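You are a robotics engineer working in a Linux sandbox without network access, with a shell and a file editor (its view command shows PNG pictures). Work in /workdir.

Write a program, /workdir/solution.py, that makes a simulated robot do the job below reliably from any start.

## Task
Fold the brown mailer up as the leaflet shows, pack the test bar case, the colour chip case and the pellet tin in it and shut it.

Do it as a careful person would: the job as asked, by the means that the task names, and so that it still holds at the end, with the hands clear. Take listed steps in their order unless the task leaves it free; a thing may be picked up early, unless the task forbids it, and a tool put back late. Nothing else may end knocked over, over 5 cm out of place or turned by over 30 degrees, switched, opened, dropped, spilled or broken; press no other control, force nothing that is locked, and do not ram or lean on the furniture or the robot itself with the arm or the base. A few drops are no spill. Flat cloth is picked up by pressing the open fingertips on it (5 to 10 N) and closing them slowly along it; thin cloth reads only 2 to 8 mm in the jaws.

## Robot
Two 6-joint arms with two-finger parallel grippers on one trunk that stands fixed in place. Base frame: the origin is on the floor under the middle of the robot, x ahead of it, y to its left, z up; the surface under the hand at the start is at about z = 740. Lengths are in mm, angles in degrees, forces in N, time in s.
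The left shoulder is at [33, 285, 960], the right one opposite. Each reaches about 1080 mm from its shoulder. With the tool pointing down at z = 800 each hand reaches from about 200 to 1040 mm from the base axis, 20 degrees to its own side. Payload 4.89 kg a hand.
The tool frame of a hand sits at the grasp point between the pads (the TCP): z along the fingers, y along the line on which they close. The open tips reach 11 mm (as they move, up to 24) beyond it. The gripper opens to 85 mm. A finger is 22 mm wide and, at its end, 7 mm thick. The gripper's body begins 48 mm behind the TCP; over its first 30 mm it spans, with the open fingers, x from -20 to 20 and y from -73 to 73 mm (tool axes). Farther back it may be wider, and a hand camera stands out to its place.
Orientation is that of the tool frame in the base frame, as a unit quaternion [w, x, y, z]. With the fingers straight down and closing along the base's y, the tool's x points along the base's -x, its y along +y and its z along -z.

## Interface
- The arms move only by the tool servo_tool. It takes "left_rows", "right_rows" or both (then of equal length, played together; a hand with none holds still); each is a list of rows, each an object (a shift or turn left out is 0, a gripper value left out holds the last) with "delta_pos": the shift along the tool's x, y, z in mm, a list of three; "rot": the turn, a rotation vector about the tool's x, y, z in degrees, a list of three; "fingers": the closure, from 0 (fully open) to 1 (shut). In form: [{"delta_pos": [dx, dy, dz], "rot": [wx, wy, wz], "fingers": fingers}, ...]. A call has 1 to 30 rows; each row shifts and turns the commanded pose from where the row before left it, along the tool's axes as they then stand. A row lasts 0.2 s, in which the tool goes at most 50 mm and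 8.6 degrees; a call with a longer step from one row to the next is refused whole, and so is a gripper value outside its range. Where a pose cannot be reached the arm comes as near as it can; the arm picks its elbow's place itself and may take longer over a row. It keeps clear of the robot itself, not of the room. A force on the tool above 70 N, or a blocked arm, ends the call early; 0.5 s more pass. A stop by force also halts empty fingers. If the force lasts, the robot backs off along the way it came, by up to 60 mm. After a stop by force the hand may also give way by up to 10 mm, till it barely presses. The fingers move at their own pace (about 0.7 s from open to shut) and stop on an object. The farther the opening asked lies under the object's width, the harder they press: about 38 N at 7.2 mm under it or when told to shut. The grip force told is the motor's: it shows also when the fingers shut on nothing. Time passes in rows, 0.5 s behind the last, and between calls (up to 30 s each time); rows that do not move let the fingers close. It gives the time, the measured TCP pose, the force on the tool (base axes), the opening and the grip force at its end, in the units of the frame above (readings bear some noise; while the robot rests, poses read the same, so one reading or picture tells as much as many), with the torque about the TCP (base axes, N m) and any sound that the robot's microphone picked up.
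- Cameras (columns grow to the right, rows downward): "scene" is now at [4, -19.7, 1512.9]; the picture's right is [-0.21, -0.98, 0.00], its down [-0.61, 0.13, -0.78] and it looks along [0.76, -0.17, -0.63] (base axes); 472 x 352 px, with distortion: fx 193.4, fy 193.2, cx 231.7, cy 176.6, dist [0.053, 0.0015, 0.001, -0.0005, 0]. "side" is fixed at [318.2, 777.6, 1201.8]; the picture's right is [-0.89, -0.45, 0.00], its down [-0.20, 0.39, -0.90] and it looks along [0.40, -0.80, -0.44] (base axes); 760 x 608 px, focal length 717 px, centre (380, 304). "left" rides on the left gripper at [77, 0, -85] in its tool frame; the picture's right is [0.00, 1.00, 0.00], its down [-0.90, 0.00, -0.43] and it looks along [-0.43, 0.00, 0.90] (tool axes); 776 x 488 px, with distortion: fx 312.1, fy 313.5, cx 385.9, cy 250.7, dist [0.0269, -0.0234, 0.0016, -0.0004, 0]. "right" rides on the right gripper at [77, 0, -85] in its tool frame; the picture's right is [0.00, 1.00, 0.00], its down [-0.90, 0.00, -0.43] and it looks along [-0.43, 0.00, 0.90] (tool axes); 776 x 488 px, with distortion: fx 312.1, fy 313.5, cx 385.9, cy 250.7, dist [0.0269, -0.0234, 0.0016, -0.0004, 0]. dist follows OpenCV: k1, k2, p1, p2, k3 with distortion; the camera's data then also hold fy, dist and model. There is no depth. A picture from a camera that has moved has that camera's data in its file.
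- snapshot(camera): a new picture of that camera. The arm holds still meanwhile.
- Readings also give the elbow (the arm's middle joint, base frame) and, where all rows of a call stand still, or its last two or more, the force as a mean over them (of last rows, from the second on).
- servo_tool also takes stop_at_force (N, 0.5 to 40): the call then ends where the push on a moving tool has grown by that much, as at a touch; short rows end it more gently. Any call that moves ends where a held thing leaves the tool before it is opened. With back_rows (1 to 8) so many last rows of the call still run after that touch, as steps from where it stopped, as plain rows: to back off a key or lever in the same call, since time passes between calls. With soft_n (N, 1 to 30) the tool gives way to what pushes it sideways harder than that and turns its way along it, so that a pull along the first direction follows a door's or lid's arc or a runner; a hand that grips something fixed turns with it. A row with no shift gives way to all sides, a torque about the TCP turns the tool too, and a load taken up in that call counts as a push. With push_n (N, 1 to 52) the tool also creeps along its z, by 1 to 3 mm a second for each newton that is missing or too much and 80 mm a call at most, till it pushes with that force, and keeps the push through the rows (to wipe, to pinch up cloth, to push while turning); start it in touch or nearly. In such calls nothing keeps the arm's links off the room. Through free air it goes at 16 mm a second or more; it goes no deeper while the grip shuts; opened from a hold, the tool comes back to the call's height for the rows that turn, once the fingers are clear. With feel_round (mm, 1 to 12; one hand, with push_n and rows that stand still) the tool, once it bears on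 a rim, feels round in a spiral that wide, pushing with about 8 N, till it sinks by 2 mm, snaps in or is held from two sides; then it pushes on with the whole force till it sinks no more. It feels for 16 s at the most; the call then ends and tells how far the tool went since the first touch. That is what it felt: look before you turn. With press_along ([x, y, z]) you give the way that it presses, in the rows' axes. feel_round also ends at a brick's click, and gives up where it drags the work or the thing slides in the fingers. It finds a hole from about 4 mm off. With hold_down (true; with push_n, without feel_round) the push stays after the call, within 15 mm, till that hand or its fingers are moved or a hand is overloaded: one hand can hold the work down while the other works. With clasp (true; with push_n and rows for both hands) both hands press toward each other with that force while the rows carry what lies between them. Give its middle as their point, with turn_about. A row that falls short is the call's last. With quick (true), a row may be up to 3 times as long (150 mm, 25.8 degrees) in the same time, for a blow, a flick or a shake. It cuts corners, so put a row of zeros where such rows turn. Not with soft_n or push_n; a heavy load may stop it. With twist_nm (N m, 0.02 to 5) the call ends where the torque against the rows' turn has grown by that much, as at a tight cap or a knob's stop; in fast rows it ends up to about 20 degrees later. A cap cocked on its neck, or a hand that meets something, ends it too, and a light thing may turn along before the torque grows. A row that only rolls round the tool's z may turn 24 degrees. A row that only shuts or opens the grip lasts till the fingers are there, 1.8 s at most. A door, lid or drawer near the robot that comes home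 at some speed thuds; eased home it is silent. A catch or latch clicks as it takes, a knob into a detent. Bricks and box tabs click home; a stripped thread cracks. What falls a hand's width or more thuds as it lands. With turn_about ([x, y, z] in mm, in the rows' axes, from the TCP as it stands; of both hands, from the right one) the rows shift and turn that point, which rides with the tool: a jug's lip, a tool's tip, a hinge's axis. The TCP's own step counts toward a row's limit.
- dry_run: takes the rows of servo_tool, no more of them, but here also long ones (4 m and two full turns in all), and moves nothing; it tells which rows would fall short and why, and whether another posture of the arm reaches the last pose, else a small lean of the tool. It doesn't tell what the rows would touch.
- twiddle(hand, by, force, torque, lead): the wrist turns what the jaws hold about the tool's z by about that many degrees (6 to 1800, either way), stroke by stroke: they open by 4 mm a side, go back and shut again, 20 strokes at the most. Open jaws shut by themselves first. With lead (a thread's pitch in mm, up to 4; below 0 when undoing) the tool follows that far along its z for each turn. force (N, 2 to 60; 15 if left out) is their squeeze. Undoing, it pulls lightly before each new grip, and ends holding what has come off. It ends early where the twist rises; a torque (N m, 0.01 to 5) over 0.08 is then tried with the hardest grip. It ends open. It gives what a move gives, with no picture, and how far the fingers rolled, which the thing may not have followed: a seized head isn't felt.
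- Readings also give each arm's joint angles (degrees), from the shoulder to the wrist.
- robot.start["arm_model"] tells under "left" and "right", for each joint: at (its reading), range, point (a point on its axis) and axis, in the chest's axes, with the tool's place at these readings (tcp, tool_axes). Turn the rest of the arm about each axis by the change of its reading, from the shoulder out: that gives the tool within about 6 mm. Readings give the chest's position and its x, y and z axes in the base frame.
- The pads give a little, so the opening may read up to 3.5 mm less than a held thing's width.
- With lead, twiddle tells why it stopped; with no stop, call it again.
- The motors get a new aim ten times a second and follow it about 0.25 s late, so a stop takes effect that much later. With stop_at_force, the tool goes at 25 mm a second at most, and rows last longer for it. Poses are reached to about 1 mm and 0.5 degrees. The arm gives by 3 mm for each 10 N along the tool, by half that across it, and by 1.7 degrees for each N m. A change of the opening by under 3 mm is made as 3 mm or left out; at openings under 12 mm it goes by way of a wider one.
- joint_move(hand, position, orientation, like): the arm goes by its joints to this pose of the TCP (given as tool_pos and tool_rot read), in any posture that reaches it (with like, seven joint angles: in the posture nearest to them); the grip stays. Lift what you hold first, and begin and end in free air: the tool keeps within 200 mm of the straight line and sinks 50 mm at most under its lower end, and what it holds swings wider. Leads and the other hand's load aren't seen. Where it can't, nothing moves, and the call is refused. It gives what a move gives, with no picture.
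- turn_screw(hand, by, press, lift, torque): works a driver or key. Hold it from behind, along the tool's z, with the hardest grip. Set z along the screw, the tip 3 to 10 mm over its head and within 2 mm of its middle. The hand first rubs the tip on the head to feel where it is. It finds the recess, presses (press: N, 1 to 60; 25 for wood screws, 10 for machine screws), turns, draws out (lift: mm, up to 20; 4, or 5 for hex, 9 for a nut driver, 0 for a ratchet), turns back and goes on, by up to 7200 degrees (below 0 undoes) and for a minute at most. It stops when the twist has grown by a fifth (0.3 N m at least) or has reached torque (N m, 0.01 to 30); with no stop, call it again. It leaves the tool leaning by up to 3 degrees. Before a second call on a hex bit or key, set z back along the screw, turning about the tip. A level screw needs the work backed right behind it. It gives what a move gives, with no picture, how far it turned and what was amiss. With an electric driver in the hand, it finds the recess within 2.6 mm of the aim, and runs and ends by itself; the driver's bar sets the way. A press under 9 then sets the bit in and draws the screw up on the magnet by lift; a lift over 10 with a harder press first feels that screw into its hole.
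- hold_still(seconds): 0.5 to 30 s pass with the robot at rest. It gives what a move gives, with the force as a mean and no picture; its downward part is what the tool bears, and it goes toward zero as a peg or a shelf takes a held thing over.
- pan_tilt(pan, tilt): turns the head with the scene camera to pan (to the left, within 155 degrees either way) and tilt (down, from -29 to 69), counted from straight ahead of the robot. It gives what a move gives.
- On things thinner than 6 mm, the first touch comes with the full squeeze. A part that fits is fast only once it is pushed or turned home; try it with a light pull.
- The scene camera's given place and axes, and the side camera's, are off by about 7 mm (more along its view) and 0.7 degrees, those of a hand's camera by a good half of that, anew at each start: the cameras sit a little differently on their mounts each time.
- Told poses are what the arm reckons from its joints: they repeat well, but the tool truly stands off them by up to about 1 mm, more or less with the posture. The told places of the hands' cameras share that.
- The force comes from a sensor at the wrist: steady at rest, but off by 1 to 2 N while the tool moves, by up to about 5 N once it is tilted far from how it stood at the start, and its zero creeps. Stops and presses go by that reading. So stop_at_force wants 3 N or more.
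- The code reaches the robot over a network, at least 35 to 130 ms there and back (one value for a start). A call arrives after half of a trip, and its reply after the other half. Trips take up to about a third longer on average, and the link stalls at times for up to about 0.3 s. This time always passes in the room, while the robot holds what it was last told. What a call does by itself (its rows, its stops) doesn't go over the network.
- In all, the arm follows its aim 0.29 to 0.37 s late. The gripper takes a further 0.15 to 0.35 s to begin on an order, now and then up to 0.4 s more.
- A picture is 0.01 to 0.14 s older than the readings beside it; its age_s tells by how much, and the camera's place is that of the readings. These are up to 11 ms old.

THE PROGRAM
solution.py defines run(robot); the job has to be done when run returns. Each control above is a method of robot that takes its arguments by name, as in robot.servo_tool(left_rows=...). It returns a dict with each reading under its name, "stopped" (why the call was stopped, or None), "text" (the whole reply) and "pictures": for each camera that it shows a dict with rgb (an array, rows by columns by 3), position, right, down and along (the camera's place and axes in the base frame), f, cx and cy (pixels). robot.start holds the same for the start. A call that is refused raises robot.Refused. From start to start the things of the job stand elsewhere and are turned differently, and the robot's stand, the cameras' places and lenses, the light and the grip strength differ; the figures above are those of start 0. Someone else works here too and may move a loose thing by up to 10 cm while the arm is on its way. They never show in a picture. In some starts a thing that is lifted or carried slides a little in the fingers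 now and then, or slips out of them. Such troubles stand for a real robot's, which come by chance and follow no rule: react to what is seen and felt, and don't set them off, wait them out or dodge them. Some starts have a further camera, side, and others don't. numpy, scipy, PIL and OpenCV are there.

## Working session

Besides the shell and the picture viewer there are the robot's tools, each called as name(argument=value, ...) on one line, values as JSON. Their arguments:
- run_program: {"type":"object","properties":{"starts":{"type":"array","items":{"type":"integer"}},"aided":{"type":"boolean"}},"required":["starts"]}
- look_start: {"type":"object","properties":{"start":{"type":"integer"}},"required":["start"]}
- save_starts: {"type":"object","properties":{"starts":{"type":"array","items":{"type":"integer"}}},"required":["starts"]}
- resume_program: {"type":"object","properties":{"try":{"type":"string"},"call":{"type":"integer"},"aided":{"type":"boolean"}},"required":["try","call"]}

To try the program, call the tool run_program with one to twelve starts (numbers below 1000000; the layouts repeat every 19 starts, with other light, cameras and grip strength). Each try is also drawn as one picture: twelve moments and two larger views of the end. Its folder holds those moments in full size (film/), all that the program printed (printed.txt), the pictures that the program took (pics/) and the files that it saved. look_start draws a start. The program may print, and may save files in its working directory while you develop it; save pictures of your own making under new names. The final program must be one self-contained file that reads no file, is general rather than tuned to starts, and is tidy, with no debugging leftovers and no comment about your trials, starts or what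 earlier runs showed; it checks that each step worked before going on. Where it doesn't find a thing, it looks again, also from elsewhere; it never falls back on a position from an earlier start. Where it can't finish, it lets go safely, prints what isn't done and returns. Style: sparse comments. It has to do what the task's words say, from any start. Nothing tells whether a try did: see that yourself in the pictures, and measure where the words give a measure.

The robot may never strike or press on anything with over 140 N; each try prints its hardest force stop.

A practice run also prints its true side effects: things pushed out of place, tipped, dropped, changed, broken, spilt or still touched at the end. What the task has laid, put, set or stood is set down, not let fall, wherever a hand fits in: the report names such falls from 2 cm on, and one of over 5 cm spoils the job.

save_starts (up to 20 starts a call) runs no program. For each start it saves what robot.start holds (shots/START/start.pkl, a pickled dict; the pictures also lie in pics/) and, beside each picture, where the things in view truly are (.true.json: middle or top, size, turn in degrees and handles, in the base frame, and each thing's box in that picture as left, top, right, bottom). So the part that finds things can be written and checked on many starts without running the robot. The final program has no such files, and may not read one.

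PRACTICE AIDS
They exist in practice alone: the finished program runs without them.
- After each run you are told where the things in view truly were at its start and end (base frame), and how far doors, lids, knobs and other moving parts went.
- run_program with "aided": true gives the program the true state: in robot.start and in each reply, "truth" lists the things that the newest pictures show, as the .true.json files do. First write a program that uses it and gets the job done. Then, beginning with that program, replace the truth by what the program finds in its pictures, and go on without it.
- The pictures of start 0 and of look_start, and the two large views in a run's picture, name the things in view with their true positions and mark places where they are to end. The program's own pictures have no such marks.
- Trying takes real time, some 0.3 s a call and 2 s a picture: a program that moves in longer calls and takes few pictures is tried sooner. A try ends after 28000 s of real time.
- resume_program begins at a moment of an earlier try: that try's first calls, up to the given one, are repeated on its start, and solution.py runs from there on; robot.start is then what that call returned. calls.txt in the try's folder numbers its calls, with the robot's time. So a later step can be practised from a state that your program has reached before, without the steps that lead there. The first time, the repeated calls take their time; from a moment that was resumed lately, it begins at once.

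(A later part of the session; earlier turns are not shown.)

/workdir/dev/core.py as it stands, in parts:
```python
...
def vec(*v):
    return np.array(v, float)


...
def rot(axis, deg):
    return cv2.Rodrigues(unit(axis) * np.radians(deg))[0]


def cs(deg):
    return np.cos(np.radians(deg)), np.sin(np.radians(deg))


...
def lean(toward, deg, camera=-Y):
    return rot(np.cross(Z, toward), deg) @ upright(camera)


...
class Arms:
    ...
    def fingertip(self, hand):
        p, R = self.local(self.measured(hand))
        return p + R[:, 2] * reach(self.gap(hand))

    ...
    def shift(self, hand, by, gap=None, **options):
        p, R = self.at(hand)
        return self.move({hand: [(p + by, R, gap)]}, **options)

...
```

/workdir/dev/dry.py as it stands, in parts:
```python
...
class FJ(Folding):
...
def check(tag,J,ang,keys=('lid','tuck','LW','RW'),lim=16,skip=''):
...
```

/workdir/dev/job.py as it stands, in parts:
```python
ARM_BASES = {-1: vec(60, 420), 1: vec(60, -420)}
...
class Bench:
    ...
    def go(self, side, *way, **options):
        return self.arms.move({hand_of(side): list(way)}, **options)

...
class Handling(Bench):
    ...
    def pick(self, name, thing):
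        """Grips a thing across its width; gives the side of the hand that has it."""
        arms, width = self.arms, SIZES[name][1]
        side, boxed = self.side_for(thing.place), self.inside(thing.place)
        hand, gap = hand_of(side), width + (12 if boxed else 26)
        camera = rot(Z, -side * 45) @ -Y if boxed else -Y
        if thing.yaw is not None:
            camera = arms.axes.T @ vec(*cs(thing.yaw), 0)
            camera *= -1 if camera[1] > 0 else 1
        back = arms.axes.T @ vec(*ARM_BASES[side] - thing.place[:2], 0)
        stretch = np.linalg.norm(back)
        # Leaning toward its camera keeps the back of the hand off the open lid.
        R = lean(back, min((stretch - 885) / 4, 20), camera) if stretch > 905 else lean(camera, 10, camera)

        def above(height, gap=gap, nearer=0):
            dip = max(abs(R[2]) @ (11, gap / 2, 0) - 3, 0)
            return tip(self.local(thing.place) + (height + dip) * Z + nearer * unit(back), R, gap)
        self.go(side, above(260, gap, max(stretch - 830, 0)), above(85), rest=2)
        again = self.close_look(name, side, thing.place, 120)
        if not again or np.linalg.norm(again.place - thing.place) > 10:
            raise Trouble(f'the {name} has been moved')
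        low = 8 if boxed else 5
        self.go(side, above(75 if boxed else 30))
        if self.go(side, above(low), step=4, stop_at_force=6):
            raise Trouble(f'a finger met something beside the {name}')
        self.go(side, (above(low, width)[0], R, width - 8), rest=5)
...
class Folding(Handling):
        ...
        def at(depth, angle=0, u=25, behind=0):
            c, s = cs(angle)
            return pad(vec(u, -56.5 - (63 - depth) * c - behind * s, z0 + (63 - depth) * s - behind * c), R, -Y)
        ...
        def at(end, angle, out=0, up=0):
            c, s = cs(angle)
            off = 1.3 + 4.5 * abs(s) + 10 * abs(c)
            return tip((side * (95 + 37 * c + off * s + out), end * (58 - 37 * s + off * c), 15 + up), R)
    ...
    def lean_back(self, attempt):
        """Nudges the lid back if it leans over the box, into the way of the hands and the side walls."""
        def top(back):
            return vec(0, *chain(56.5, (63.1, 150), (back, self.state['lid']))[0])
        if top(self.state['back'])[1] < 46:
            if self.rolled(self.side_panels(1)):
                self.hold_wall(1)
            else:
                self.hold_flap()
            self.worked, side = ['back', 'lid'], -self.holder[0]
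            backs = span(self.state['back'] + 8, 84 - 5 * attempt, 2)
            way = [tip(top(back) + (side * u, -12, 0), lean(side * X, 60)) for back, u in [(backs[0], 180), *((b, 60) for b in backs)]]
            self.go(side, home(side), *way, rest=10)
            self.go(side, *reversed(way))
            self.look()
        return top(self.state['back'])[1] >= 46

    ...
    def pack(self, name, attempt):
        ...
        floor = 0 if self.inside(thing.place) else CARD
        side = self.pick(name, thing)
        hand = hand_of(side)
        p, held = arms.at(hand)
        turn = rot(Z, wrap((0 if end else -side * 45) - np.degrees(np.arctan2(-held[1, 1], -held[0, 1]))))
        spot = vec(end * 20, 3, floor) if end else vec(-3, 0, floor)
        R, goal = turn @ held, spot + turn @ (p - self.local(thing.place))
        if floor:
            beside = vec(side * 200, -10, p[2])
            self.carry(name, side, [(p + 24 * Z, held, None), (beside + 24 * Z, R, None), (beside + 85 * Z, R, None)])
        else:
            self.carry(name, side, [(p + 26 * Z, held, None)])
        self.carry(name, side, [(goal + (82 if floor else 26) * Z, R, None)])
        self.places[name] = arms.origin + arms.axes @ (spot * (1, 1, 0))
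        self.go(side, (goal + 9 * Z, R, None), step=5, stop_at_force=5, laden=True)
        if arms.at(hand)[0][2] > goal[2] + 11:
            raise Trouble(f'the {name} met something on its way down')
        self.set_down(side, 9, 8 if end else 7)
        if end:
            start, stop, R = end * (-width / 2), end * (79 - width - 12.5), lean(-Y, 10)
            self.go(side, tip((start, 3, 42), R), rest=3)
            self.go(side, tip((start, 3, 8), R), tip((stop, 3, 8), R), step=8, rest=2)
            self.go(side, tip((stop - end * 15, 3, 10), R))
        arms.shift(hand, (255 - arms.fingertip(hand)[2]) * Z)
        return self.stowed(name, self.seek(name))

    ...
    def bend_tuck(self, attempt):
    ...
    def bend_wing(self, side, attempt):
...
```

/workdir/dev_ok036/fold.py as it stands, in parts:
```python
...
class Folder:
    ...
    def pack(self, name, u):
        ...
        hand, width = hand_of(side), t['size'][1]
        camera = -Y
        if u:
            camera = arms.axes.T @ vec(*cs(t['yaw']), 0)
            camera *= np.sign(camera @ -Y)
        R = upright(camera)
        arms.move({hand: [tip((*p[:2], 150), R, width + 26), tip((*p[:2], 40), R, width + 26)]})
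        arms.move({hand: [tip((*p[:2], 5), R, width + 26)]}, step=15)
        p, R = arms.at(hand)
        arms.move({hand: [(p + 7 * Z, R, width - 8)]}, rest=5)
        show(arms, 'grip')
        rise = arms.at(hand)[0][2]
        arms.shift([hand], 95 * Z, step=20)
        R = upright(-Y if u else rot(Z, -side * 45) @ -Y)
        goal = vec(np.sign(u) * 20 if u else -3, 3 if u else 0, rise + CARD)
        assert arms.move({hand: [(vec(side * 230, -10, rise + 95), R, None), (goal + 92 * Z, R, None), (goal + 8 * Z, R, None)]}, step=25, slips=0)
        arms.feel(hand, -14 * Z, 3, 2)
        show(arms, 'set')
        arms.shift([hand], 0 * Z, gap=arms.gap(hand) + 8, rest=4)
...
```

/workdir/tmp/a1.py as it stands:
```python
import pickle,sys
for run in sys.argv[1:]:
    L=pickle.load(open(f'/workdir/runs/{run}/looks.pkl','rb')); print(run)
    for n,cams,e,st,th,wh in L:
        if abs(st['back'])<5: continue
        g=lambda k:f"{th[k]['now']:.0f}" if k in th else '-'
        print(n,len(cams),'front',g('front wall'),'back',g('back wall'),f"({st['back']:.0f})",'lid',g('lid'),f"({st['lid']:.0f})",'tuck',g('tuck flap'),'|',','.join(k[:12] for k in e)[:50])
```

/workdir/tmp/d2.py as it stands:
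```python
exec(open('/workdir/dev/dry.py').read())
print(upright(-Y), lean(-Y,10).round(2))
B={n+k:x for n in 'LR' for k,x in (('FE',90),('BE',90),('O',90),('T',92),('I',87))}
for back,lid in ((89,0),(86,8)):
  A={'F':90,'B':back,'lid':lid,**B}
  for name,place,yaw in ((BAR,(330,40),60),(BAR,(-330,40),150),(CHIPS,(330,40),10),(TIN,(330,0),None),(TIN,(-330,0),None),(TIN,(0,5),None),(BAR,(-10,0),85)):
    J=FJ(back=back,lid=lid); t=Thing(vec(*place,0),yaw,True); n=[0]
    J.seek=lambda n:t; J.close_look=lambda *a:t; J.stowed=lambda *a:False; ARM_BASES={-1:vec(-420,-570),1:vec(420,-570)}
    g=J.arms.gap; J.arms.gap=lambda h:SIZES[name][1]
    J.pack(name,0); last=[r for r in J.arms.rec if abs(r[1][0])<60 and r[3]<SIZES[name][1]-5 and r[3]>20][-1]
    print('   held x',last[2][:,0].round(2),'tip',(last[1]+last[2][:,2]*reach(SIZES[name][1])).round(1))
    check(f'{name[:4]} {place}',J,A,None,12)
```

```bash
cd /workdir && python3 - <<'E'
s=open('dev/job.py').read()
def rep(a,b):
    global s
    assert s.count(a)==1,(a,s.count(a))
    s=s.replace(a,b)
rep("""        camera = rot(Z, -side * 45) @ -Y if boxed else -Y
        if thing.yaw is not None:
            camera = arms.axes.T @ vec(*cs(thing.yaw), 0)
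            camera *= -1 if camera[1] > 0 else 1
        back = arms.axes.T @ vec(*ARM_BASES[side] - thing.place[:2], 0)
        stretch = np.linalg.norm(back)
        # Leaning toward its camera keeps the back of the hand off the open lid.
        R = lean(back, min((stretch - 885) / 4, 20), camera) if stretch > 905 else lean(camera, 10, camera)
""","""        camera, tilt = rot(Z, -side * 45 * boxed) @ -Y, 0
        if thing.yaw is not None:
            # Leaning toward its camera keeps the back of the hand off the open lid.
            camera, tilt = arms.axes.T @ vec(*cs(thing.yaw), 0), 10
            camera *= -1 if camera[1] > 0 else 1
        back = arms.axes.T @ vec(*ARM_BASES[side] - thing.place[:2], 0)
        stretch = np.linalg.norm(back)
        R = lean(back, min((stretch - 885) / 4, 20), camera) if stretch > 890 else lean(camera, tilt, camera)
""")
rep("max(stretch - 830, 0)), above(85)","max(stretch - 830, 55 * boxed)), above(85)")
rep("""        arms.shift(hand, (255 - arms.fingertip(hand)[2]) * Z)
""","""        p, R = arms.at(hand)
        self.go(side, (vec(*p[:2], 100), R, None), (vec(p[0], -50, 280), R, None))
""")
rep("beside = vec(side * 200, -10, p[2])","beside = vec(side * 200, -25, p[2])")
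open('dev/job.py','w').write(s)
E
OMP_NUM_THREADS=1 python3 tmp/d2.py | sed "s/'[lr].\(base\|table\):.': ([^)]*)),\?//g" | cut -c1-330
cat > tmp/d3.py <<'E'
exec(open('/workdir/dev/dry.py').read())
B={n+k:x for n in 'LR' for k,x in (('FE',90),('BE',90),('O',90),('T',92),('I',87))}
for back,lid in ((89,0),(86,8)):
    A={'F':90,'B':back,'lid':lid,**B}
    J=FJ(back=back,lid=lid); J.bend_wing(-1,0); check('wingL',J,A,None,10,'p')
    A['LW']=89; J.bend_tuck(0); check('tuck',J,A,None,10,'p')
    A['tuck']=52; J.bend_wing(1,0); check('wingR',J,A,None,10,'p')
    J=FJ(back=back,lid=lid+6,**{'right wall':90,'right top':90,'right inner':90}); J.lean_back(0); check('lean',J,{**A,'tuck':0,'LW':0,'lid':lid+6,'LO':46,'LT':0,'LI':20},None,10,'p')
    J=FJ(back=back,lid=lid+6); J.lean_back(0); check('lean0',J,{'F':85,'B':back,'lid':lid+6},None,10,'p')
E
OMP_NUM_THREADS=1 python3 tmp/d3.py | cut -c1-600
```

```text
[[-0. -1. -0.]
 [-1.  0. -0.]
 [-0.  0. -1.]] [[ 0.   -1.    0.  ]
 [-0.98  0.    0.17]
 [-0.17  0.   -0.98]]
   held x [-0.   -0.98 -0.17] tip [-20.    3.    9.1]
test (330, 40) hands 999 {  }
   held x [-0.   -0.98 -0.17] tip [-20.    3.    9.1]
test (-330, 40) hands 999 {  }
   held x [ 0.   -0.98 -0.17] tip [20.   3.   9.1]
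colo (330, 40) hands 999 {   'r.RT:f': (9.6, (20, 2, 16)), 'r.RI:f': (9.4, (20, 2, 10))}
   held x [-0.71 -0.71  0.  ] tip [-3.   0.   9.1]
pell (330, 0) hands 999 { 'r.tuck:f': (2.4, (-2, 0, 70)), 'r.lid:f': (1.3, (-2, 0, 10)), 'r.tuck:x': (6.6, (-3, 0, 65)), 'r.tuck:b': (8.0, (-3, 0, 48)), 'r.lid:x': (5.6, (-2, 0, 7)), 'r.lid:b': (7.1, (-2, 0, 11)), 'r.F:f': (2.5, (-2, 0, 10)), 'r.B:f': (3.5, (-2, 0, 10)), }
   held x [ 0.71 -0.71  0.  ] tip [-3.   0.   9.1]
pell (-330, 0) hands 999 { 'l.tuck:f': (2.4, (-3, 0, 70)), 'l.lid:f': (1.3, (-3, 0, 10)), 'l.tuck:x': (6.6, (-2, 0, 65)), 'l.tuck:b': (8.0, (-2, 0, 48)), 'l.lid:x': (5.6, (-3, 0, 7)), 'l.lid:b': (7.1, (-3, 0, 11)), 'l.F:f': (2.5, (-3, 0, 10)), 'l.B:f': (3.5, (-3, 0, 10)), }
   held x [ 0.71 -0.71  0.  ] tip [-3.   0.   9.5]
pell (0, 5) hands 999 {'l.tuck:f': (-0.9, (0, 4, 84)), 'l.lid:f': (-1.3, (0, 4, 79)), 'l.tuck:x': (1.6, (0, 5, 69)), 'l.tuck:b': (3.0, (0, 5, 52)), 'l.lid:b': (2.0, (0, 5, 8)), 'l.lid:x': (0.6, (0, 5, 8)), 'l.B:f': (-1.2, (0, 5, 13)), 'l.F:f': (2.5, (-3, 0, 10)),  }
   held x [ 0.   -0.98 -0.17] tip [-20.    3.    9.5]
test (-10, 0) hands 999 { }
   held x [-0.   -0.98 -0.17] tip [-20.    3.    9.1]
test (330, 40) hands 999 { 'r.tuck:x': (9.6, (-19, 3, 88)),  }
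   held x [-0.   -0.98 -0.17] tip [-20.    3.    9.1]
test (-330, 40) hands 999 { 'l.tuck:x': (9.6, (-19, 3, 88)),  }
   held x [ 0.   -0.98 -0.17] tip [20.   3.   9.1]
colo (330, 40) hands 999 { 'r.tuck:x': (9.5, (19, 3, 88)),   'r.RT:f': (9.6, (20, 2, 16)), 'r.RI:f': (9.4, (20, 2, 10))}
   held x [-0.71 -0.71  0.  ] tip [-3.   0.   9.1]
pell (330, 0) hands 999 { 'r.tuck:f': (-1.3, (-3, 0, 88)), 'r.lid:f': (-1.3, (-3, 0, 65)), 'r.tuck:b': (-1.2, (-3, 0, 88)), 'r.tuck:x': (-1.3, (14, -2, 88)), 'r.lid:b': (1.8, (-3, 0, 60)), 'r.lid:x': (0.4, (-3, 0, 54)), 'r.F:f': (2.5, (-2, 0, 10)),  'r.B:f': (6.4, (-2, 0, 10))}
   held x [ 0.71 -0.71  0.  ] tip [-3.   0.   9.1]
pell (-330, 0) hands 999 { 'l.tuck:f': (-1.3, (-2, 0, 88)), 'l.lid:f': (-1.3, (-2, 0, 65)), 'l.tuck:b': (-1.2, (-2, 0, 88)), 'l.tuck:x': (-1.3, (-8, 0, 88)), 'l.lid:b': (1.8, (-2, 0, 60)), 'l.lid:x': (0.4, (-2, 0, 54)), 'l.F:f': (2.5, (-3, 0, 10)),  'l.B:f': (6.4, (-3, 0, 10))}
   held x [ 0.71 -0.71  0.  ] tip [-3.   0.   9.5]
pell (0, 5) hands 999 {'l.tuck:f': (-1.3, (-7, -5, 124)), 'l.lid:f': (-1.3, (0, 4, 84)), 'l.tuck:b': (-1.2, (-4, 0, 107)), 'l.tuck:x': (-1.3, (-5, -2, 113)), 'l.lid:b': (-1.2, (0, 5, 35)), 'l.lid:x': (-1.3, (0, 5, 58)), 'l.B:f': (-0.5, (0, 5, 8)), 'l.F:f': (2.5, (-3, 0, 10)),  }
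   held x [ 0.   -0.98 -0.17] tip [-20.    3.    9.5]
test (-10, 0) hands 999 {'l.tuck:x': (10.8, (-7, 3, 76)),  }
wingL hands 160 {'r.RO:f': (5.4, (101, -14, 63)), 'r.RT:f': (6.0, (101, -14, 63)), 'r.RI:f': (9.4, (101, -14, 63)), 'l.LW:f': (-1.1, (-122, 51, 104)), 'l.LW:b': (5.4, (-61, 32, 104)), 'l.lid:f': (7.4, (-61, 32, 104))}
tuck hands 158 {'l.LO:f': (5.4, (-102, -14, 63)), 'l.LT:f': (6.0, (-102, -14, 63)), 'l.LI:f': (9.4, (-102, -14, 63)), 'r.lid:f': (1.3, (59, 46, 168)), 'r.tuck:f': (-1.3, (57, 55, 174)), 'r.RW:f': (-1.3, (58, 50, 172))}
wingR hands 162 {'l.LO:f': (5.4, (-102, -14, 62)), 'l.LT:f': (6.0, (-102, -14, 62)), 'l.LI:f': (9.4, (-102, -14, 62)), 'r.RW:f': (-1.1, (122, 51, 104)), 'r.RW:b': (5.4, (61, 32, 104)), 'r.lid:f': (7.4, (61, 32, 104))}
lean hands 157 {'r.RW:f': (1.5, (101, -14, 68)), 'r.RO:f': (5.4, (101, -14, 63)), 'r.RT:f': (6.0, (101, -14, 63)), 'r.RI:f': (9.4, (101, -14, 63)), 'l.tuck:f': (-1.3, (-59, 37, 214))}
lean0 hands 255 {'l.LI:f': (2.2, (-178, 0, 2)), 'l.table:f': (4.8, (-178, 0, 2)), 'r.tuck:f': (-1.3, (59, 37, 214))}
wingL hands 160 {'r.RW:f': (6.2, (101, -14, 68)), 'r.RO:f': (5.4, (101, -14, 63)), 'r.RT:f': (6.0, (101, -14, 63)), 'r.RI:f': (9.4, (101, -14, 63)), 'l.LW:f': (-0.8, (-124, 60, 104)), 'l.LW:b': (1.3, (-61, 32, 104)), 'l.lid:f': (5.6, (-61, 32, 104))}
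tuck hands 158 {'r.RW:f': (-1.3, (58, 52, 173)), 'l.LO:f': (5.4, (-102, -14, 63)), 'l.LT:f': (6.0, (-102, -14, 63)), 'l.LI:f': (9.4, (-102, -14, 63)), 'r.lid:f': (-1.3, (58, 52, 173)), 'r.tuck:f': (-1.3, (58, 52, 173))}
wingR hands 162 {'l.LO:f': (5.4, (-102, -14, 62)), 'l.LT:f': (6.0, (-102, -14, 62)), 'l.LI:f': (9.4, (-102, -14, 62)), 'r.RW:f': (-0.8, (124, 60, 104)), 'r.RW:b': (1.3, (61, 32, 104)), 'r.lid:f': (5.6, (61, 32, 104))}
lean hands 157 {'r.RW:f': (-1.2, (101, -14, 68)), 'r.RO:f': (5.4, (101, -14, 63)), 'r.RT:f': (6.0, (101, -14, 63)), 'r.RI:f': (9.4, (101, -14, 63)), 'l.tuck:f': (-1.2, (-60, 26, 212))}
lean0 hands 254 {'l.LI:f': (2.2, (-178, 0, 2)), 'l.table:f': (4.8, (-178, 0, 2)), 'r.tuck:f': (-1.2, (60, 26, 212))}
```

```bash
cd /workdir && sed -i 's/\[1\] < 46:/[1] < 52:/; s/\[1\] >= 46/[1] >= 52/' dev/job.py && ./B from='039_start12:raise the back wall'
```

```text
raise the back wall call 185
```

resume_program(try="039_start12", call=185, aided=true)

```text
start 12: the program ran to its end; ended at 1146 s after 292 calls; force stops 0; side effects: none; picture: runs/043_start12/film.png
truly, at the start (base frame, mm): brown mailer middle [705.0, -36.0, 741.0], turned -104.0 degrees; test bar case middle [814.0, 381.0, 749.0], turned 67.0 degrees; brown mailer inside top [709.0, -37.0, 743.0], turned -104.0 degrees; colour chip case middle [954.0, 141.0, 748.0], turned -139.0 degrees; pellet tin middle [790.0, -315.0, 749.0], turned 8.0 degrees; brown mailer left inner wall middle [752.0, 157.0, 741.0], turned to 0.0 degrees (shut 90.0, open 0.0); brown mailer left wall top middle [744.0, 124.0, 741.0], turned to 0.0 degrees (shut 90.0, open 0.0); brown mailer left front ear middle [649.0, 101.0, 741.0], turned to -0.0 degrees (shut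 90.0, open 0.0); brown mailer left outer wall middle [736.0, 90.0, 741.0], turned to -0.0 degrees (shut 90.0, open 0.0); brown mailer right inner wall middle [658.0, -230.0, 741.0], turned to 0.0 degrees (shut 90.0, open 0.0); brown mailer right wall top middle [666.0, -196.0, 741.0], turned to 0.0 degrees (shut 90.0, open 0.0); brown mailer left back ear middle [817.0, 60.0, 741.0], turned to 0.0 degrees (shut 90.0, open 0.0); brown mailer right back ear middle [761.0, -173.0, 741.0], turned to 0.0 degrees (shut 90.0, open 0.0); brown mailer right outer wall middle [674.0, -163.0, 741.0], turned to -0.0 degrees (shut 90.0, open 0.0); brown mailer right lid wing middle [849.0, -185.0, 741.0], turned to 0.0 degrees (shut 90.0, open 0.0); brown mailer front wall middle [620.0, -16.0, 741.0], turned to 0.0 degrees (shut 90.0, open 0.0)
truly, at the end (base frame, mm): brown mailer middle [643.0, 0.0, 741.0], turned -91.0 degrees; test bar case middle [647.0, 60.0, 752.0], turned -1.0 degrees; brown mailer inside top [647.0, 0.0, 743.0], turned -91.0 degrees; colour chip case middle [643.0, -55.0, 751.0], turned 179.0 degrees; pellet tin middle [643.0, 4.0, 752.0], turned -35.0 degrees; brown mailer right wall top middle [641.0, -95.0, 804.0], turned to 92.3 degrees (shut 90.0, open 0.0); brown mailer left wall top middle [645.0, 95.0, 805.0], turned to 89.3 degrees (shut 90.0, open 0.0); brown mailer right lid wing middle [642.0, -87.0, 779.0], turned to 89.0 degrees (shut 90.0, open 0.0); brown mailer left lid wing middle [645.0, 87.0, 779.0], turned to 89.0 degrees (shut 90.0, open 0.0); brown mailer right back ear middle [672.0, -96.0, 771.0], turned to 89.5 degrees (shut 90.0, open 0.0); brown mailer left back ear middle [676.0, 95.0, 771.0], turned to 89.5 degrees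 (shut 90.0, open 0.0); brown mailer right outer wall middle [641.0, -98.0, 773.0], turned to 89.6 degrees (shut 90.0, open 0.0); brown mailer left outer wall middle [645.0, 99.0, 773.0], turned to 89.6 degrees (shut 90.0, open 0.0); brown mailer right inner wall middle [641.0, -91.0, 773.0], turned to 87.0 degrees (shut 90.0, open 0.0); brown mailer left inner wall middle [645.0, 91.0, 774.0], turned to 90.0 degrees (shut 90.0, open 0.0); brown mailer right front ear middle [609.0, -94.0, 772.0], turned to 89.5 degrees (shut 90.0, open 0.0)
truly, parts that move: brown mailer left inner wall turns from 90 (shut) to 0 (open) degrees: 0 at the start, 0 to 107.8 on the way, 90 at the end; brown mailer left wall top turns from 90 (shut) to 0 (open) degrees: 0 at the start, -1.4 to 98.2 on the way, 89.3 at the end; brown mailer left front ear turns from 90 (shut) to 0 (open) degrees: -0 at the start, -31.5 to 147.6 on the way, 89.5 at the end; brown mailer left outer wall turns from 90 (shut) to 0 (open) degrees: -0 at the start, -0 to 90.4 on the way, 89.6 at the end; brown mailer right inner wall turns from 90 (shut) to 0 (open) degrees: 0 at the start, 0 to 109.4 on the way, 87 at the end; brown mailer right wall top turns from 90 (shut) to 0 (open) degrees: 0 at the start, -0.1 to 96.4 on the way, 92.3 at the end; brown mailer left back ear turns from 90 (shut) to 0 (open) degrees: 0 at the start, -43.1 to 146.6 on the way, 89.5 at the end; brown mailer right back ear turns from 90 (shut) to 0 (open) degrees: 0 at the start, -43.1 to 149.8 on the way, 89.5 at the end
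```

```bash
cd /workdir && ./L | cut -c1-150; python3 tmp/a1.py 043_start12 | cut -c1-60
```

```text
== 043_start12
STEP raise the back wall call 185 t=361
  look #193 q=0.80 at=[634.6  -0.9 -90.8] err=[0.6 1.1 0.2] 
  look #204 q=0.65 at=[632.9  -0.4 -90.6] err=[-1.1  0.6  0.4] front=88/83 back=90/91 lid=7/6 LBE=-30/-20 RBE=-22
STEP lean the lid back from the floor call 204 t=428
  look #209 q=0.64 at=[633.7  -0.4 -90.7] err=[-0.3  0.6  0.3] front=88/83 back=84/85 lid=7/6 LBE=-30/-20
STEP fold the right ears in call 209 t=442
  look #217 q=0.70 at=[634.2  -0.5 -90.7] err=[-0.8  1.5  0.3] front=88/83 LBE=-30/-20
  look #226 q=0.81 at=[635.6  -1.7 -91. ] err=[-0.4  0.3 -0. ] LBE=-30/-20 RFE=87/88 RBE=87/88
STEP fold the left ears in call 226 t=501
  look #234 q=0.88 at=[634.4  -0.4 -91.1] err=[-0.6  1.6 -0.1] 
  look #243 q=0.82 at=[635.9   0.2 -90.9] err=[-0.1  2.2  0.1] LFE=87/87 LBE=87/86
STEP raise the left wall call 243 t=559
  look #259 q=0.72 at=[637.1   0.1 -90.8] err=[0.1 2.1 0.2] LW=44/44 LT=-3 LI=22
STEP raise the right wall call 259 t=597
  look #267 q=0.67 at=[634.2  -1.3 -90.9] err=[-0.8  0.7  0.1] 
  look #282 q=0.69 at=[635.8  -1.9 -91. ] err=[-0.2  0.1  0. ] RW=45 RT=0 RI=20
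STEP lock the right inner wall call 282 t=657
  SOUND 293 click, click
  look #297 q=0.70 at=[636.8  -1.8 -91. ] err=[-0.2  1.2 -0. ] RW=90/90 RT=90 RI=90/86
STEP lean the lid back from the right wall call 297 t=695
  look #304 q=0.77 at=[635.   -2.2 -91.3] err=[-0.   0.8 -0.3] RBE=83/90 RI=90/86
  look #309 q=0.78 at=[636.1  -2.3 -91.2] err=[-0.9 -0.3 -0.2] back=87/88 lid=5/5 RBE=83/90 RI=90/86
STEP lock the left inner wall call 309 t=728
  look #317 q=0.83 at=[636.8  -0.5 -91.1] err=[-0.2  1.5 -0.1] RBE=83/90 RI=90/86
  !! STOP 322 stopped in row 12 (left hand): the held thing left the tool; the commanded pose is now the measured one
  SOUND 329 click, click
  look #333 q=0.82 at=[638.7   0.5 -91.1] err=[-0.3  1.5 -0.1] LW=89 LT=90 LI=90/90 RBE=83/90
STEP lean the lid back from the left wall call 333 t=784
  look #340 q=0.80 at=[636.6  -1.  -91.4] err=[-0.4  0.  -0.4] front=84/89 RBE=83/90
  look #345 q=0.78 at=[638.3  -0.8 -91.4] err=[ 0.3  0.2 -0.4] front=84/89 back=89/89 lid=4/4 RBE=83/90
lean the lid back from the left wall: not yet done
  look #351 q=0.78 at=[638.4   0.8 -91.3] err=[ 0.4  0.8 -0.3] back=90 lid=3/4 LBE=83/90 RBE=83/90
  look #356 q=0.80 at=[638.8   0.6 -91.4] err=[ 0.8  0.6 -0.4] front=83/89 back=89/89 lid=4/5 RBE=83/90
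  look #361 q=0.82 at=[639.3   0.  -91.6] err=[-0.7  0.  -0.6] front=85/90 back=88/89 lid=-2/-2 RBE=83/90
STEP pack the test bar case call 361 t=854
  look #366 q=0.81 at=[639.4   1.8 -91.5] err=[ 0.4  0.8 -0.5] LBE=83/90 RBE=82/90
  see 369 test (array([-384.9,  165.1]), np.True_) (array([0.3, 1.4]), -0.6, 749.0, 0)
  see 371 test (array([-385.6,  165. ]), np.True_) (array([0.2, 2.1]), -1.0, 749.0, 0)
  see 386 test (array([-60.,   2.]), np.True_) (array([-0.1,  2.8]), 1.0, 752.0, 0)
STEP pack the colour chip case call 386 t=905
  look #389 q=0.82 at=[639.3   1.5 -91.5] err=[ 0.3  0.5 -0.5] LBE=83/90 RBE=83/90
  see 392 colo (array([-379.7,   14.9]), np.True_) (array([0.3, 1.7]), -0.4, 748.0, 0)
  see 394 colo (array([-379.8,   15.1]), np.True_) (array([0.4, 1.8]), -0.8, 748.0, 0)
  see 410 colo (array([53.6,  2. ]), np.True_) (array([-0.1, -0.1]), 0.8, 751.0, 0)
STEP pack the pellet tin call 410 t=951
  look #413 q=0.79 at=[639.3   1.8 -91.5] err=[ 0.3  0.8 -0.5] LBE=83/90 RBE=83/90 RI=92/86
  see 416 pell (array([337.8, 195.6]), True) (array([0.1, 0. ]), False, 749.0, 0)
  see 418 pell (array([338.1, 195.4]), True) (array([-0.2, -0.3]), False, 749.0, 0)
  see 431 pell (array([-3. ,  0.9]), True) (array([0.3, 0.8]), False, 752.0, 0)
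STEP bend the left wing call 431 t=993
  look #436 q=0.82 at=[639.6   1.5 -91.5] err=[-0.4  0.5 -0.5] front=85/90 RBE=83/90 RI=92/86
  look #442 q=0.77 at=[641.1   2.  -91.3] err=[ 0.1  1.  -0.3] front=85/90 LWg=90/88 RBE=83/90 RI=92/86
STEP bend the tuck call 442 t=1029
  look #449 q=0.78 at=[640.1   2.2 -90.9] err=[-0.9  1.2  0.1] front=83/90 LBE=82/90
  look #457 q=0.74 at=[642.1   1.8 -91.3] err=[ 0.1  0.8 -0.3] lid=1/-0 tuck=49/51 LBE=82/90
STEP bend the right wing call 457 t=1077
  look #463 q=0.81 at=[642.5   1.7 -91.3] err=[-0.5  0.7 -0.3] front=85/90 LBE=82/90 RWg=89/88
STEP shut the lid call 463 t=1100
  look #477 q=0.93 at=[642.8   1.3 -91.4] err=[-0.2  1.3 -0.4] lid=93 tuck=0 LBE=83/90 RFE=82/90 RBE=83/90 RI=91/87
The mailer is folded, packed and shut.
END t=1146 real=957
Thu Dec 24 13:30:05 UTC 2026
043_start12
193 1 front 91 back 32 (32) lid 9 (10) tuck - | 
204 1 front 83 back 91 (90) lid 6 (7) tuck 0 | back,lid,left
209 1 front 83 back 85 (84) lid 6 (7) tuck 0 | back,lid
217 1 front 83 back 85 (83) lid 6 (8) tuck - | 
226 1 front 86 back 85 (84) lid 6 (7) tuck - | right front ,
234 1 front 86 back 84 (83) lid 6 (7) tuck - | 
243 1 front 86 back 85 (84) lid 6 (7) tuck - | left front e,
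259 1 front 86 back 85 (85) lid 6 (6) tuck - | left wall,lef
267 1 front 86 back 85 (84) lid 6 (7) tuck - | 
282 1 front 86 back 85 (84) lid 6 (7) tuck - | right wall,ri
297 1 front 88 back 88 (87) lid 6 (8) tuck - | right wall,ri
304 1 front 88 back 88 (87) lid 6 (7) tuck 0 | 
309 1 front 88 back 88 (87) lid 5 (5) tuck -0 | back,lid
317 1 front 88 back 88 (87) lid 5 (5) tuck - | 
333 1 front 89 back 89 (88) lid 5 (6) tuck - | left wall,lef
340 1 front 89 back 89 (88) lid 5 (5) tuck -0 | 
345 1 front 89 back 89 (89) lid 4 (4) tuck -0 | back,lid
351 2 front - back - (90) lid 4 (3) tuck -0 | back,lid
356 1 front 89 back 89 (89) lid 5 (4) tuck -0 | back,lid
361 1 front 90 back 89 (88) lid -2 (-2) tuck -1 | back,lid
366 2 front - back - (89) lid -2 (-2) tuck -1 | 
389 2 front - back - (89) lid -2 (-2) tuck -1 | 
413 2 front - back - (89) lid -2 (-2) tuck -1 | 
436 1 front 90 back 89 (89) lid -2 (-2) tuck -1 | 
442 1 front 90 back 89 (89) lid -2 (-2) tuck -1 | left wing
449 1 front 90 back 89 (89) lid -2 (-2) tuck -1 | 
457 1 front 90 back 89 (89) lid -0 (1) tuck 51 | tuck,lid
463 1 front 90 back 89 (88) lid -2 (1) tuck 50 | right wing
477 2 front - back - (90) lid - (93) tuck - | lid,tuck
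```

View /workdir/runs/043_start12/film.png

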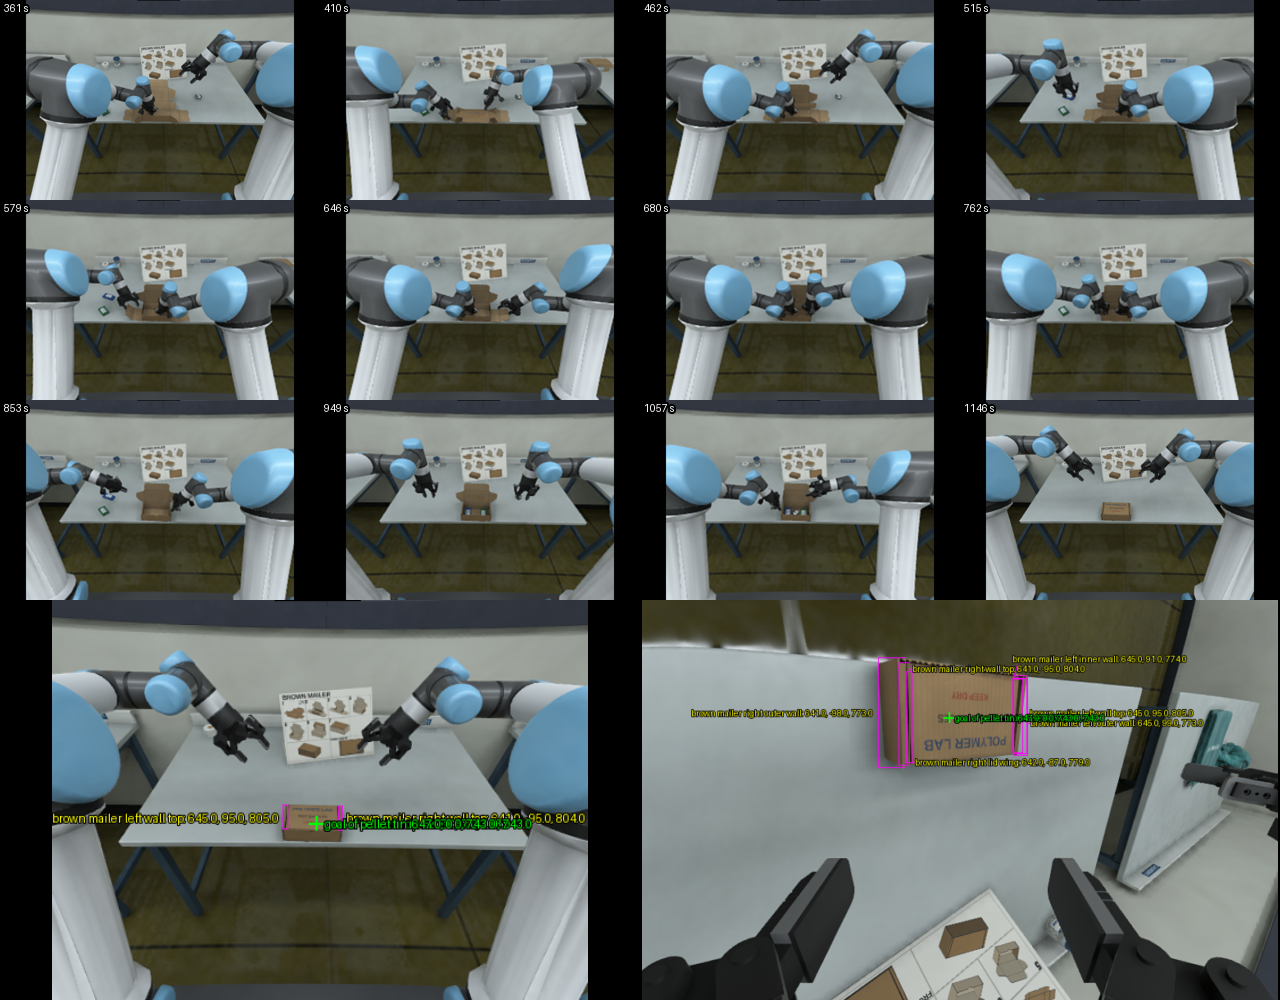

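```bash
cd /workdir && rm -rf dev_ok043 && mkdir dev_ok043 && cp dev/{core,see,job,dbg}.py dev_ok043/ && ./B && echo built
```

```text
built
```

run_program(starts=[24,26,28,32,33,36,20,27,34,35,25,31], aided=true)

```text
start 24: the program ran to its end; ended at 1140 s after 448 calls; force stops 4, the hardest at 92 N; side effects: none; picture: runs/044_start24/film.png
truly, at the start (base frame, mm): brown mailer middle [726.0, -27.0, 741.0], turned -84.0 degrees; test bar case middle [685.0, 302.0, 749.0], turned 114.0 degrees; brown mailer inside top [730.0, -27.0, 743.0], turned -84.0 degrees; colour chip case middle [817.0, 254.0, 748.0], turned 138.0 degrees; pellet tin middle [895.0, -385.0, 749.0], turned -126.0 degrees; brown mailer right inner wall middle [747.0, -225.0, 741.0], turned to 0.0 degrees (shut 90.0, open 0.0); brown mailer right wall top middle [744.0, -191.0, 741.0], turned to 0.0 degrees (shut 90.0, open 0.0); brown mailer right front ear middle [653.0, -155.0, 741.0], turned to -0.0 degrees (shut 90.0, open 0.0); brown mailer right outer wall middle [740.0, -156.0, 741.0], turned to -0.0 degrees (shut 90.0, open 0.0); brown mailer left front ear middle [628.0, 83.0, 741.0], turned to -0.0 degrees (shut 90.0, open 0.0); brown mailer left inner wall middle [706.0, 171.0, 741.0], turned to 0.0 degrees (shut 90.0, open 0.0); brown mailer left wall top middle [709.0, 137.0, 741.0], turned to 0.0 degrees (shut 90.0, open 0.0); brown mailer right back ear middle [825.0, -137.0, 741.0], turned to 0.0 degrees (shut 90.0, open 0.0); brown mailer left outer wall middle [713.0, 102.0, 741.0], turned to -0.0 degrees (shut 90.0, open 0.0); brown mailer front wall middle [639.0, -36.0, 741.0], turned to 0.0 degrees (shut 90.0, open 0.0); brown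 mailer right lid wing middle [912.0, -118.0, 741.0], turned to 0.0 degrees (shut 90.0, open 0.0)
truly, at the end (base frame, mm): brown mailer middle [664.0, 55.0, 741.0], turned -96.0 degrees; test bar case middle [669.0, 114.0, 752.0], turned 176.0 degrees; brown mailer inside top [668.0, 54.0, 743.0], turned -96.0 degrees; colour chip case middle [661.0, -5.0, 751.0], turned 177.0 degrees; pellet tin middle [665.0, 57.0, 752.0], turned -175.0 degrees; brown mailer right wall top middle [655.0, -40.0, 804.0], turned to 90.7 degrees (shut 90.0, open 0.0); brown mailer left wall top middle [674.0, 150.0, 804.0], turned to 91.0 degrees (shut 90.0, open 0.0); brown mailer right lid wing middle [652.0, -32.0, 808.0], turned to 89.2 degrees (shut 90.0, open 0.0); brown mailer left lid wing middle [669.0, 140.0, 808.0], turned to 93.2 degrees (shut 90.0, open 0.0); brown mailer right front ear middle [623.0, -37.0, 772.0], turned to 89.5 degrees (shut 90.0, open 0.0); brown mailer left front ear middle [642.0, 153.0, 772.0], turned to 89.5 degrees (shut 90.0, open 0.0); brown mailer right outer wall middle [655.0, -43.0, 773.0], turned to 89.6 degrees (shut 90.0, open 0.0); brown mailer left outer wall middle [674.0, 153.0, 773.0], turned to 89.6 degrees (shut 90.0, open 0.0); brown mailer right inner wall middle [655.0, -36.0, 773.0], turned to 88.6 degrees (shut 90.0, open 0.0); brown mailer left inner wall middle [673.0, 146.0, 773.0], turned to 88.3 degrees (shut 90.0, open 0.0); brown mailer right back ear middle [686.0, -43.0, 772.0], turned to 89.5 degrees (shut 90.0, open 0.0)
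truly, parts that move: brown mailer right inner wall turns from 90 (shut) to 0 (open) degrees: 0 at the start, 0 to 110.3 on the way, 88.6 at the end; brown mailer right wall top turns from 90 (shut) to 0 (open) degrees: 0 at the start, -0.2 to 98 on the way, 90.7 at the end; brown mailer right front ear turns from 90 (shut) to 0 (open) degrees: -0 at the start, -65.4 to 149.2 on the way, 89.5 at the end; brown mailer right outer wall turns from 90 (shut) to 0 (open) degrees: -0 at the start, -0 to 90.4 on the way, 89.6 at the end; brown mailer left front ear turns from 90 (shut) to 0 (open) degrees: -0 at the start, -65.4 to 152.4 on the way, 89.5 at the end; brown mailer left inner wall turns from 90 (shut) to 0 (open) degrees: 0 at the start, 0 to 110.1 on the way, 88.3 at the end; brown mailer left wall top turns from 90 (shut) to 0 (open) degrees: 0 at the start, -1.5 to 99.3 on the way, 91 at the end; brown mailer right back ear turns from 90 (shut) to 0 (open) degrees: 0 at the start, -47.7 to 148.6 on the way, 89.5 at the end

start 26: the program ran to its end; ended at 972 s after 391 calls; force stops 0; side effects: none; picture: runs/044_start26/film.png
truly, at the start (base frame, mm): brown mailer middle [598.0, 109.0, 741.0], turned -101.0 degrees; test bar case middle [501.0, 490.0, 749.0], turned -125.0 degrees; brown mailer inside top [601.0, 108.0, 743.0], turned -101.0 degrees; colour chip case middle [783.0, 301.0, 748.0], turned 97.0 degrees; pellet tin middle [708.0, -163.0, 749.0], turned 6.0 degrees; brown mailer right outer wall middle [572.0, -19.0, 741.0], turned to -0.0 degrees (shut 90.0, open 0.0); brown mailer right wall top middle [565.0, -53.0, 741.0], turned to 0.0 degrees (shut 90.0, open 0.0); brown mailer right inner wall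 middle [558.0, -87.0, 741.0], turned to 0.0 degrees (shut 90.0, open 0.0); brown mailer right front ear middle [489.0, 8.0, 741.0], turned to -0.0 degrees (shut 90.0, open 0.0); brown mailer right back ear middle [659.0, -26.0, 741.0], turned to 0.0 degrees (shut 90.0, open 0.0); brown mailer front wall middle [511.0, 126.0, 741.0], turned to 0.0 degrees (shut 90.0, open 0.0); brown mailer left inner wall middle [637.0, 304.0, 741.0], turned to 0.0 degrees (shut 90.0, open 0.0); brown mailer back wall middle [684.0, 91.0, 741.0], turned to -0.0 degrees (shut 90.0, open 0.0); brown mailer left front ear middle [536.0, 243.0, 741.0], turned to -0.0 degrees (shut 90.0, open 0.0); brown mailer right lid wing middle [747.0, -34.0, 741.0], turned to 0.0 degrees (shut 90.0, open 0.0); brown mailer left wall top middle [630.0, 270.0, 741.0], turned to 0.0 degrees (shut 90.0, open 0.0)
truly, at the end (base frame, mm): brown mailer middle [568.0, 8.0, 741.0], turned -91.0 degrees; test bar case middle [574.0, 70.0, 752.0], turned 179.0 degrees; brown mailer inside top [572.0, 7.0, 743.0], turned -91.0 degrees; colour chip case middle [570.0, -48.0, 751.0], turned -179.0 degrees; pellet tin middle [567.0, 9.0, 752.0], turned -37.0 degrees; brown mailer right wall top middle [566.0, -88.0, 804.0], turned to 92.6 degrees (shut 90.0, open 0.0); brown mailer left wall top middle [570.0, 103.0, 804.0], turned to 92.6 degrees (shut 90.0, open 0.0); brown mailer right lid wing middle [567.0, -80.0, 779.0], turned to 89.0 degrees (shut 90.0, open 0.0); brown mailer right back ear middle [597.0, -88.0, 771.0], turned to 89.5 degrees (shut 90.0, open 0.0); brown mailer right outer wall middle [566.0, -91.0, 773.0], turned to 89.6 degrees (shut 90.0, open 0.0); brown mailer left lid wing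 middle [570.0, 95.0, 779.0], turned to 89.0 degrees (shut 90.0, open 0.0); brown mailer left back ear middle [600.0, 102.0, 771.0], turned to 89.5 degrees (shut 90.0, open 0.0); brown mailer right inner wall middle [566.0, -84.0, 773.0], turned to 86.7 degrees (shut 90.0, open 0.0); brown mailer left outer wall middle [570.0, 106.0, 773.0], turned to 89.6 degrees (shut 90.0, open 0.0); brown mailer left inner wall middle [570.0, 99.0, 773.0], turned to 86.7 degrees (shut 90.0, open 0.0); brown mailer right front ear middle [534.0, -87.0, 772.0], turned to 89.5 degrees (shut 90.0, open 0.0)
truly, parts that move: brown mailer right outer wall turns from 90 (shut) to 0 (open) degrees: -0 at the start, -0 to 90.4 on the way, 89.6 at the end; brown mailer right wall top turns from 90 (shut) to 0 (open) degrees: 0 at the start, -0.1 to 94.7 on the way, 92.6 at the end; brown mailer right inner wall turns from 90 (shut) to 0 (open) degrees: 0 at the start, 0 to 109.7 on the way, 86.7 at the end; brown mailer right front ear turns from 90 (shut) to 0 (open) degrees: -0 at the start, -56 to 150.8 on the way, 89.5 at the end; brown mailer right back ear turns from 90 (shut) to 0 (open) degrees: 0 at the start, -48.3 to 146.6 on the way, 89.5 at the end; brown mailer front wall turns from 90 (shut) to 0 (open) degrees: 0 at the start, 0 to 154.2 on the way, 89.2 at the end; brown mailer left inner wall turns from 90 (shut) to 0 (open) degrees: 0 at the start, 0 to 103.8 on the way, 86.7 at the end; brown mailer back wall turns from 90 (shut) to 0 (open) degrees: -0 at the start, -0 to 153.2 on the way, 91.2 at the end

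start 28: the program ran to its end; ended at 944 s after 386 calls; force stops 0; side effects: none; picture: runs/044_start28/film.png
truly, at the start (base frame, mm): brown mailer middle [630.0, -66.0, 741.0], turned -125.0 degrees; test bar case middle [583.0, 387.0, 749.0], turned 15.0 degrees; brown mailer inside top [634.0, -68.0, 743.0], turned -125.0 degrees; colour chip case middle [690.0, 243.0, 748.0], turned -114.0 degrees; pellet tin middle [568.0, -335.0, 749.0], turned -108.0 degrees; brown mailer right back ear middle [634.0, -214.0, 741.0], turned to 0.0 degrees (shut 90.0, open 0.0); brown mailer right lid wing middle [712.0, -256.0, 741.0], turned to 0.0 degrees (shut 90.0, open 0.0); brown mailer right outer wall middle [557.0, -173.0, 741.0], turned to -0.0 degrees (shut 90.0, open 0.0); brown mailer right wall top middle [537.0, -202.0, 741.0], turned to 0.0 degrees (shut 90.0, open 0.0); brown mailer right inner wall middle [517.0, -230.0, 741.0], turned to 0.0 degrees (shut 90.0, open 0.0); brown mailer back wall middle [703.0, -116.0, 741.0], turned to -0.0 degrees (shut 90.0, open 0.0); brown mailer lid middle [774.0, -165.0, 741.0], turned to -0.0 degrees (shut 90.0, open 0.0); brown mailer right front ear middle [491.0, -116.0, 741.0], turned to -0.0 degrees (shut 90.0, open 0.0); brown mailer tuck flap middle [842.0, -212.0, 741.0], turned to -0.0 degrees (shut 90.0, open 0.0); brown mailer left inner wall middle [743.0, 98.0, 741.0], turned to 0.0 degrees (shut 90.0, open 0.0); brown mailer front wall middle [558.0, -16.0, 741.0], turned to 0.0 degrees (shut 90.0, open 0.0)
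truly, at the end (base frame, mm): brown mailer middle [572.0, 0.0, 741.0], turned -91.0 degrees; test bar case middle [575.0, 62.0, 752.0], turned 0.0 degrees; brown mailer inside top [576.0, 0.0, 743.0], turned -91.0 degrees; colour chip case middle [576.0, -57.0, 751.0], turned -179.0 degrees; pellet tin middle [572.0, 2.0, 752.0], turned -152.0 degrees; brown mailer right wall top middle [569.0, -95.0, 804.0], turned to 90.9 degrees (shut 90.0, open 0.0); brown mailer left wall top middle [574.0, 95.0, 804.0], turned to 92.9 degrees (shut 90.0, open 0.0); brown mailer right lid wing middle [571.0, -87.0, 779.0], turned to 90.8 degrees (shut 90.0, open 0.0); brown mailer right back ear middle [600.0, -96.0, 771.0], turned to 89.5 degrees (shut 90.0, open 0.0); brown mailer left lid wing middle [575.0, 86.0, 779.0], turned to 91.5 degrees (shut 90.0, open 0.0); brown mailer right outer wall middle [569.0, -98.0, 773.0], turned to 89.6 degrees (shut 90.0, open 0.0); brown mailer left back ear middle [605.0, 94.0, 771.0], turned to 89.5 degrees (shut 90.0, open 0.0); brown mailer left outer wall middle [574.0, 99.0, 773.0], turned to 89.6 degrees (shut 90.0, open 0.0); brown mailer right inner wall middle [570.0, -91.0, 773.0], turned to 88.5 degrees (shut 90.0, open 0.0); brown mailer left inner wall middle [574.0, 92.0, 773.0], turned to 86.4 degrees (shut 90.0, open 0.0); brown mailer right front ear middle [538.0, -94.0, 772.0], turned to 89.5 degrees (shut 90.0, open 0.0)
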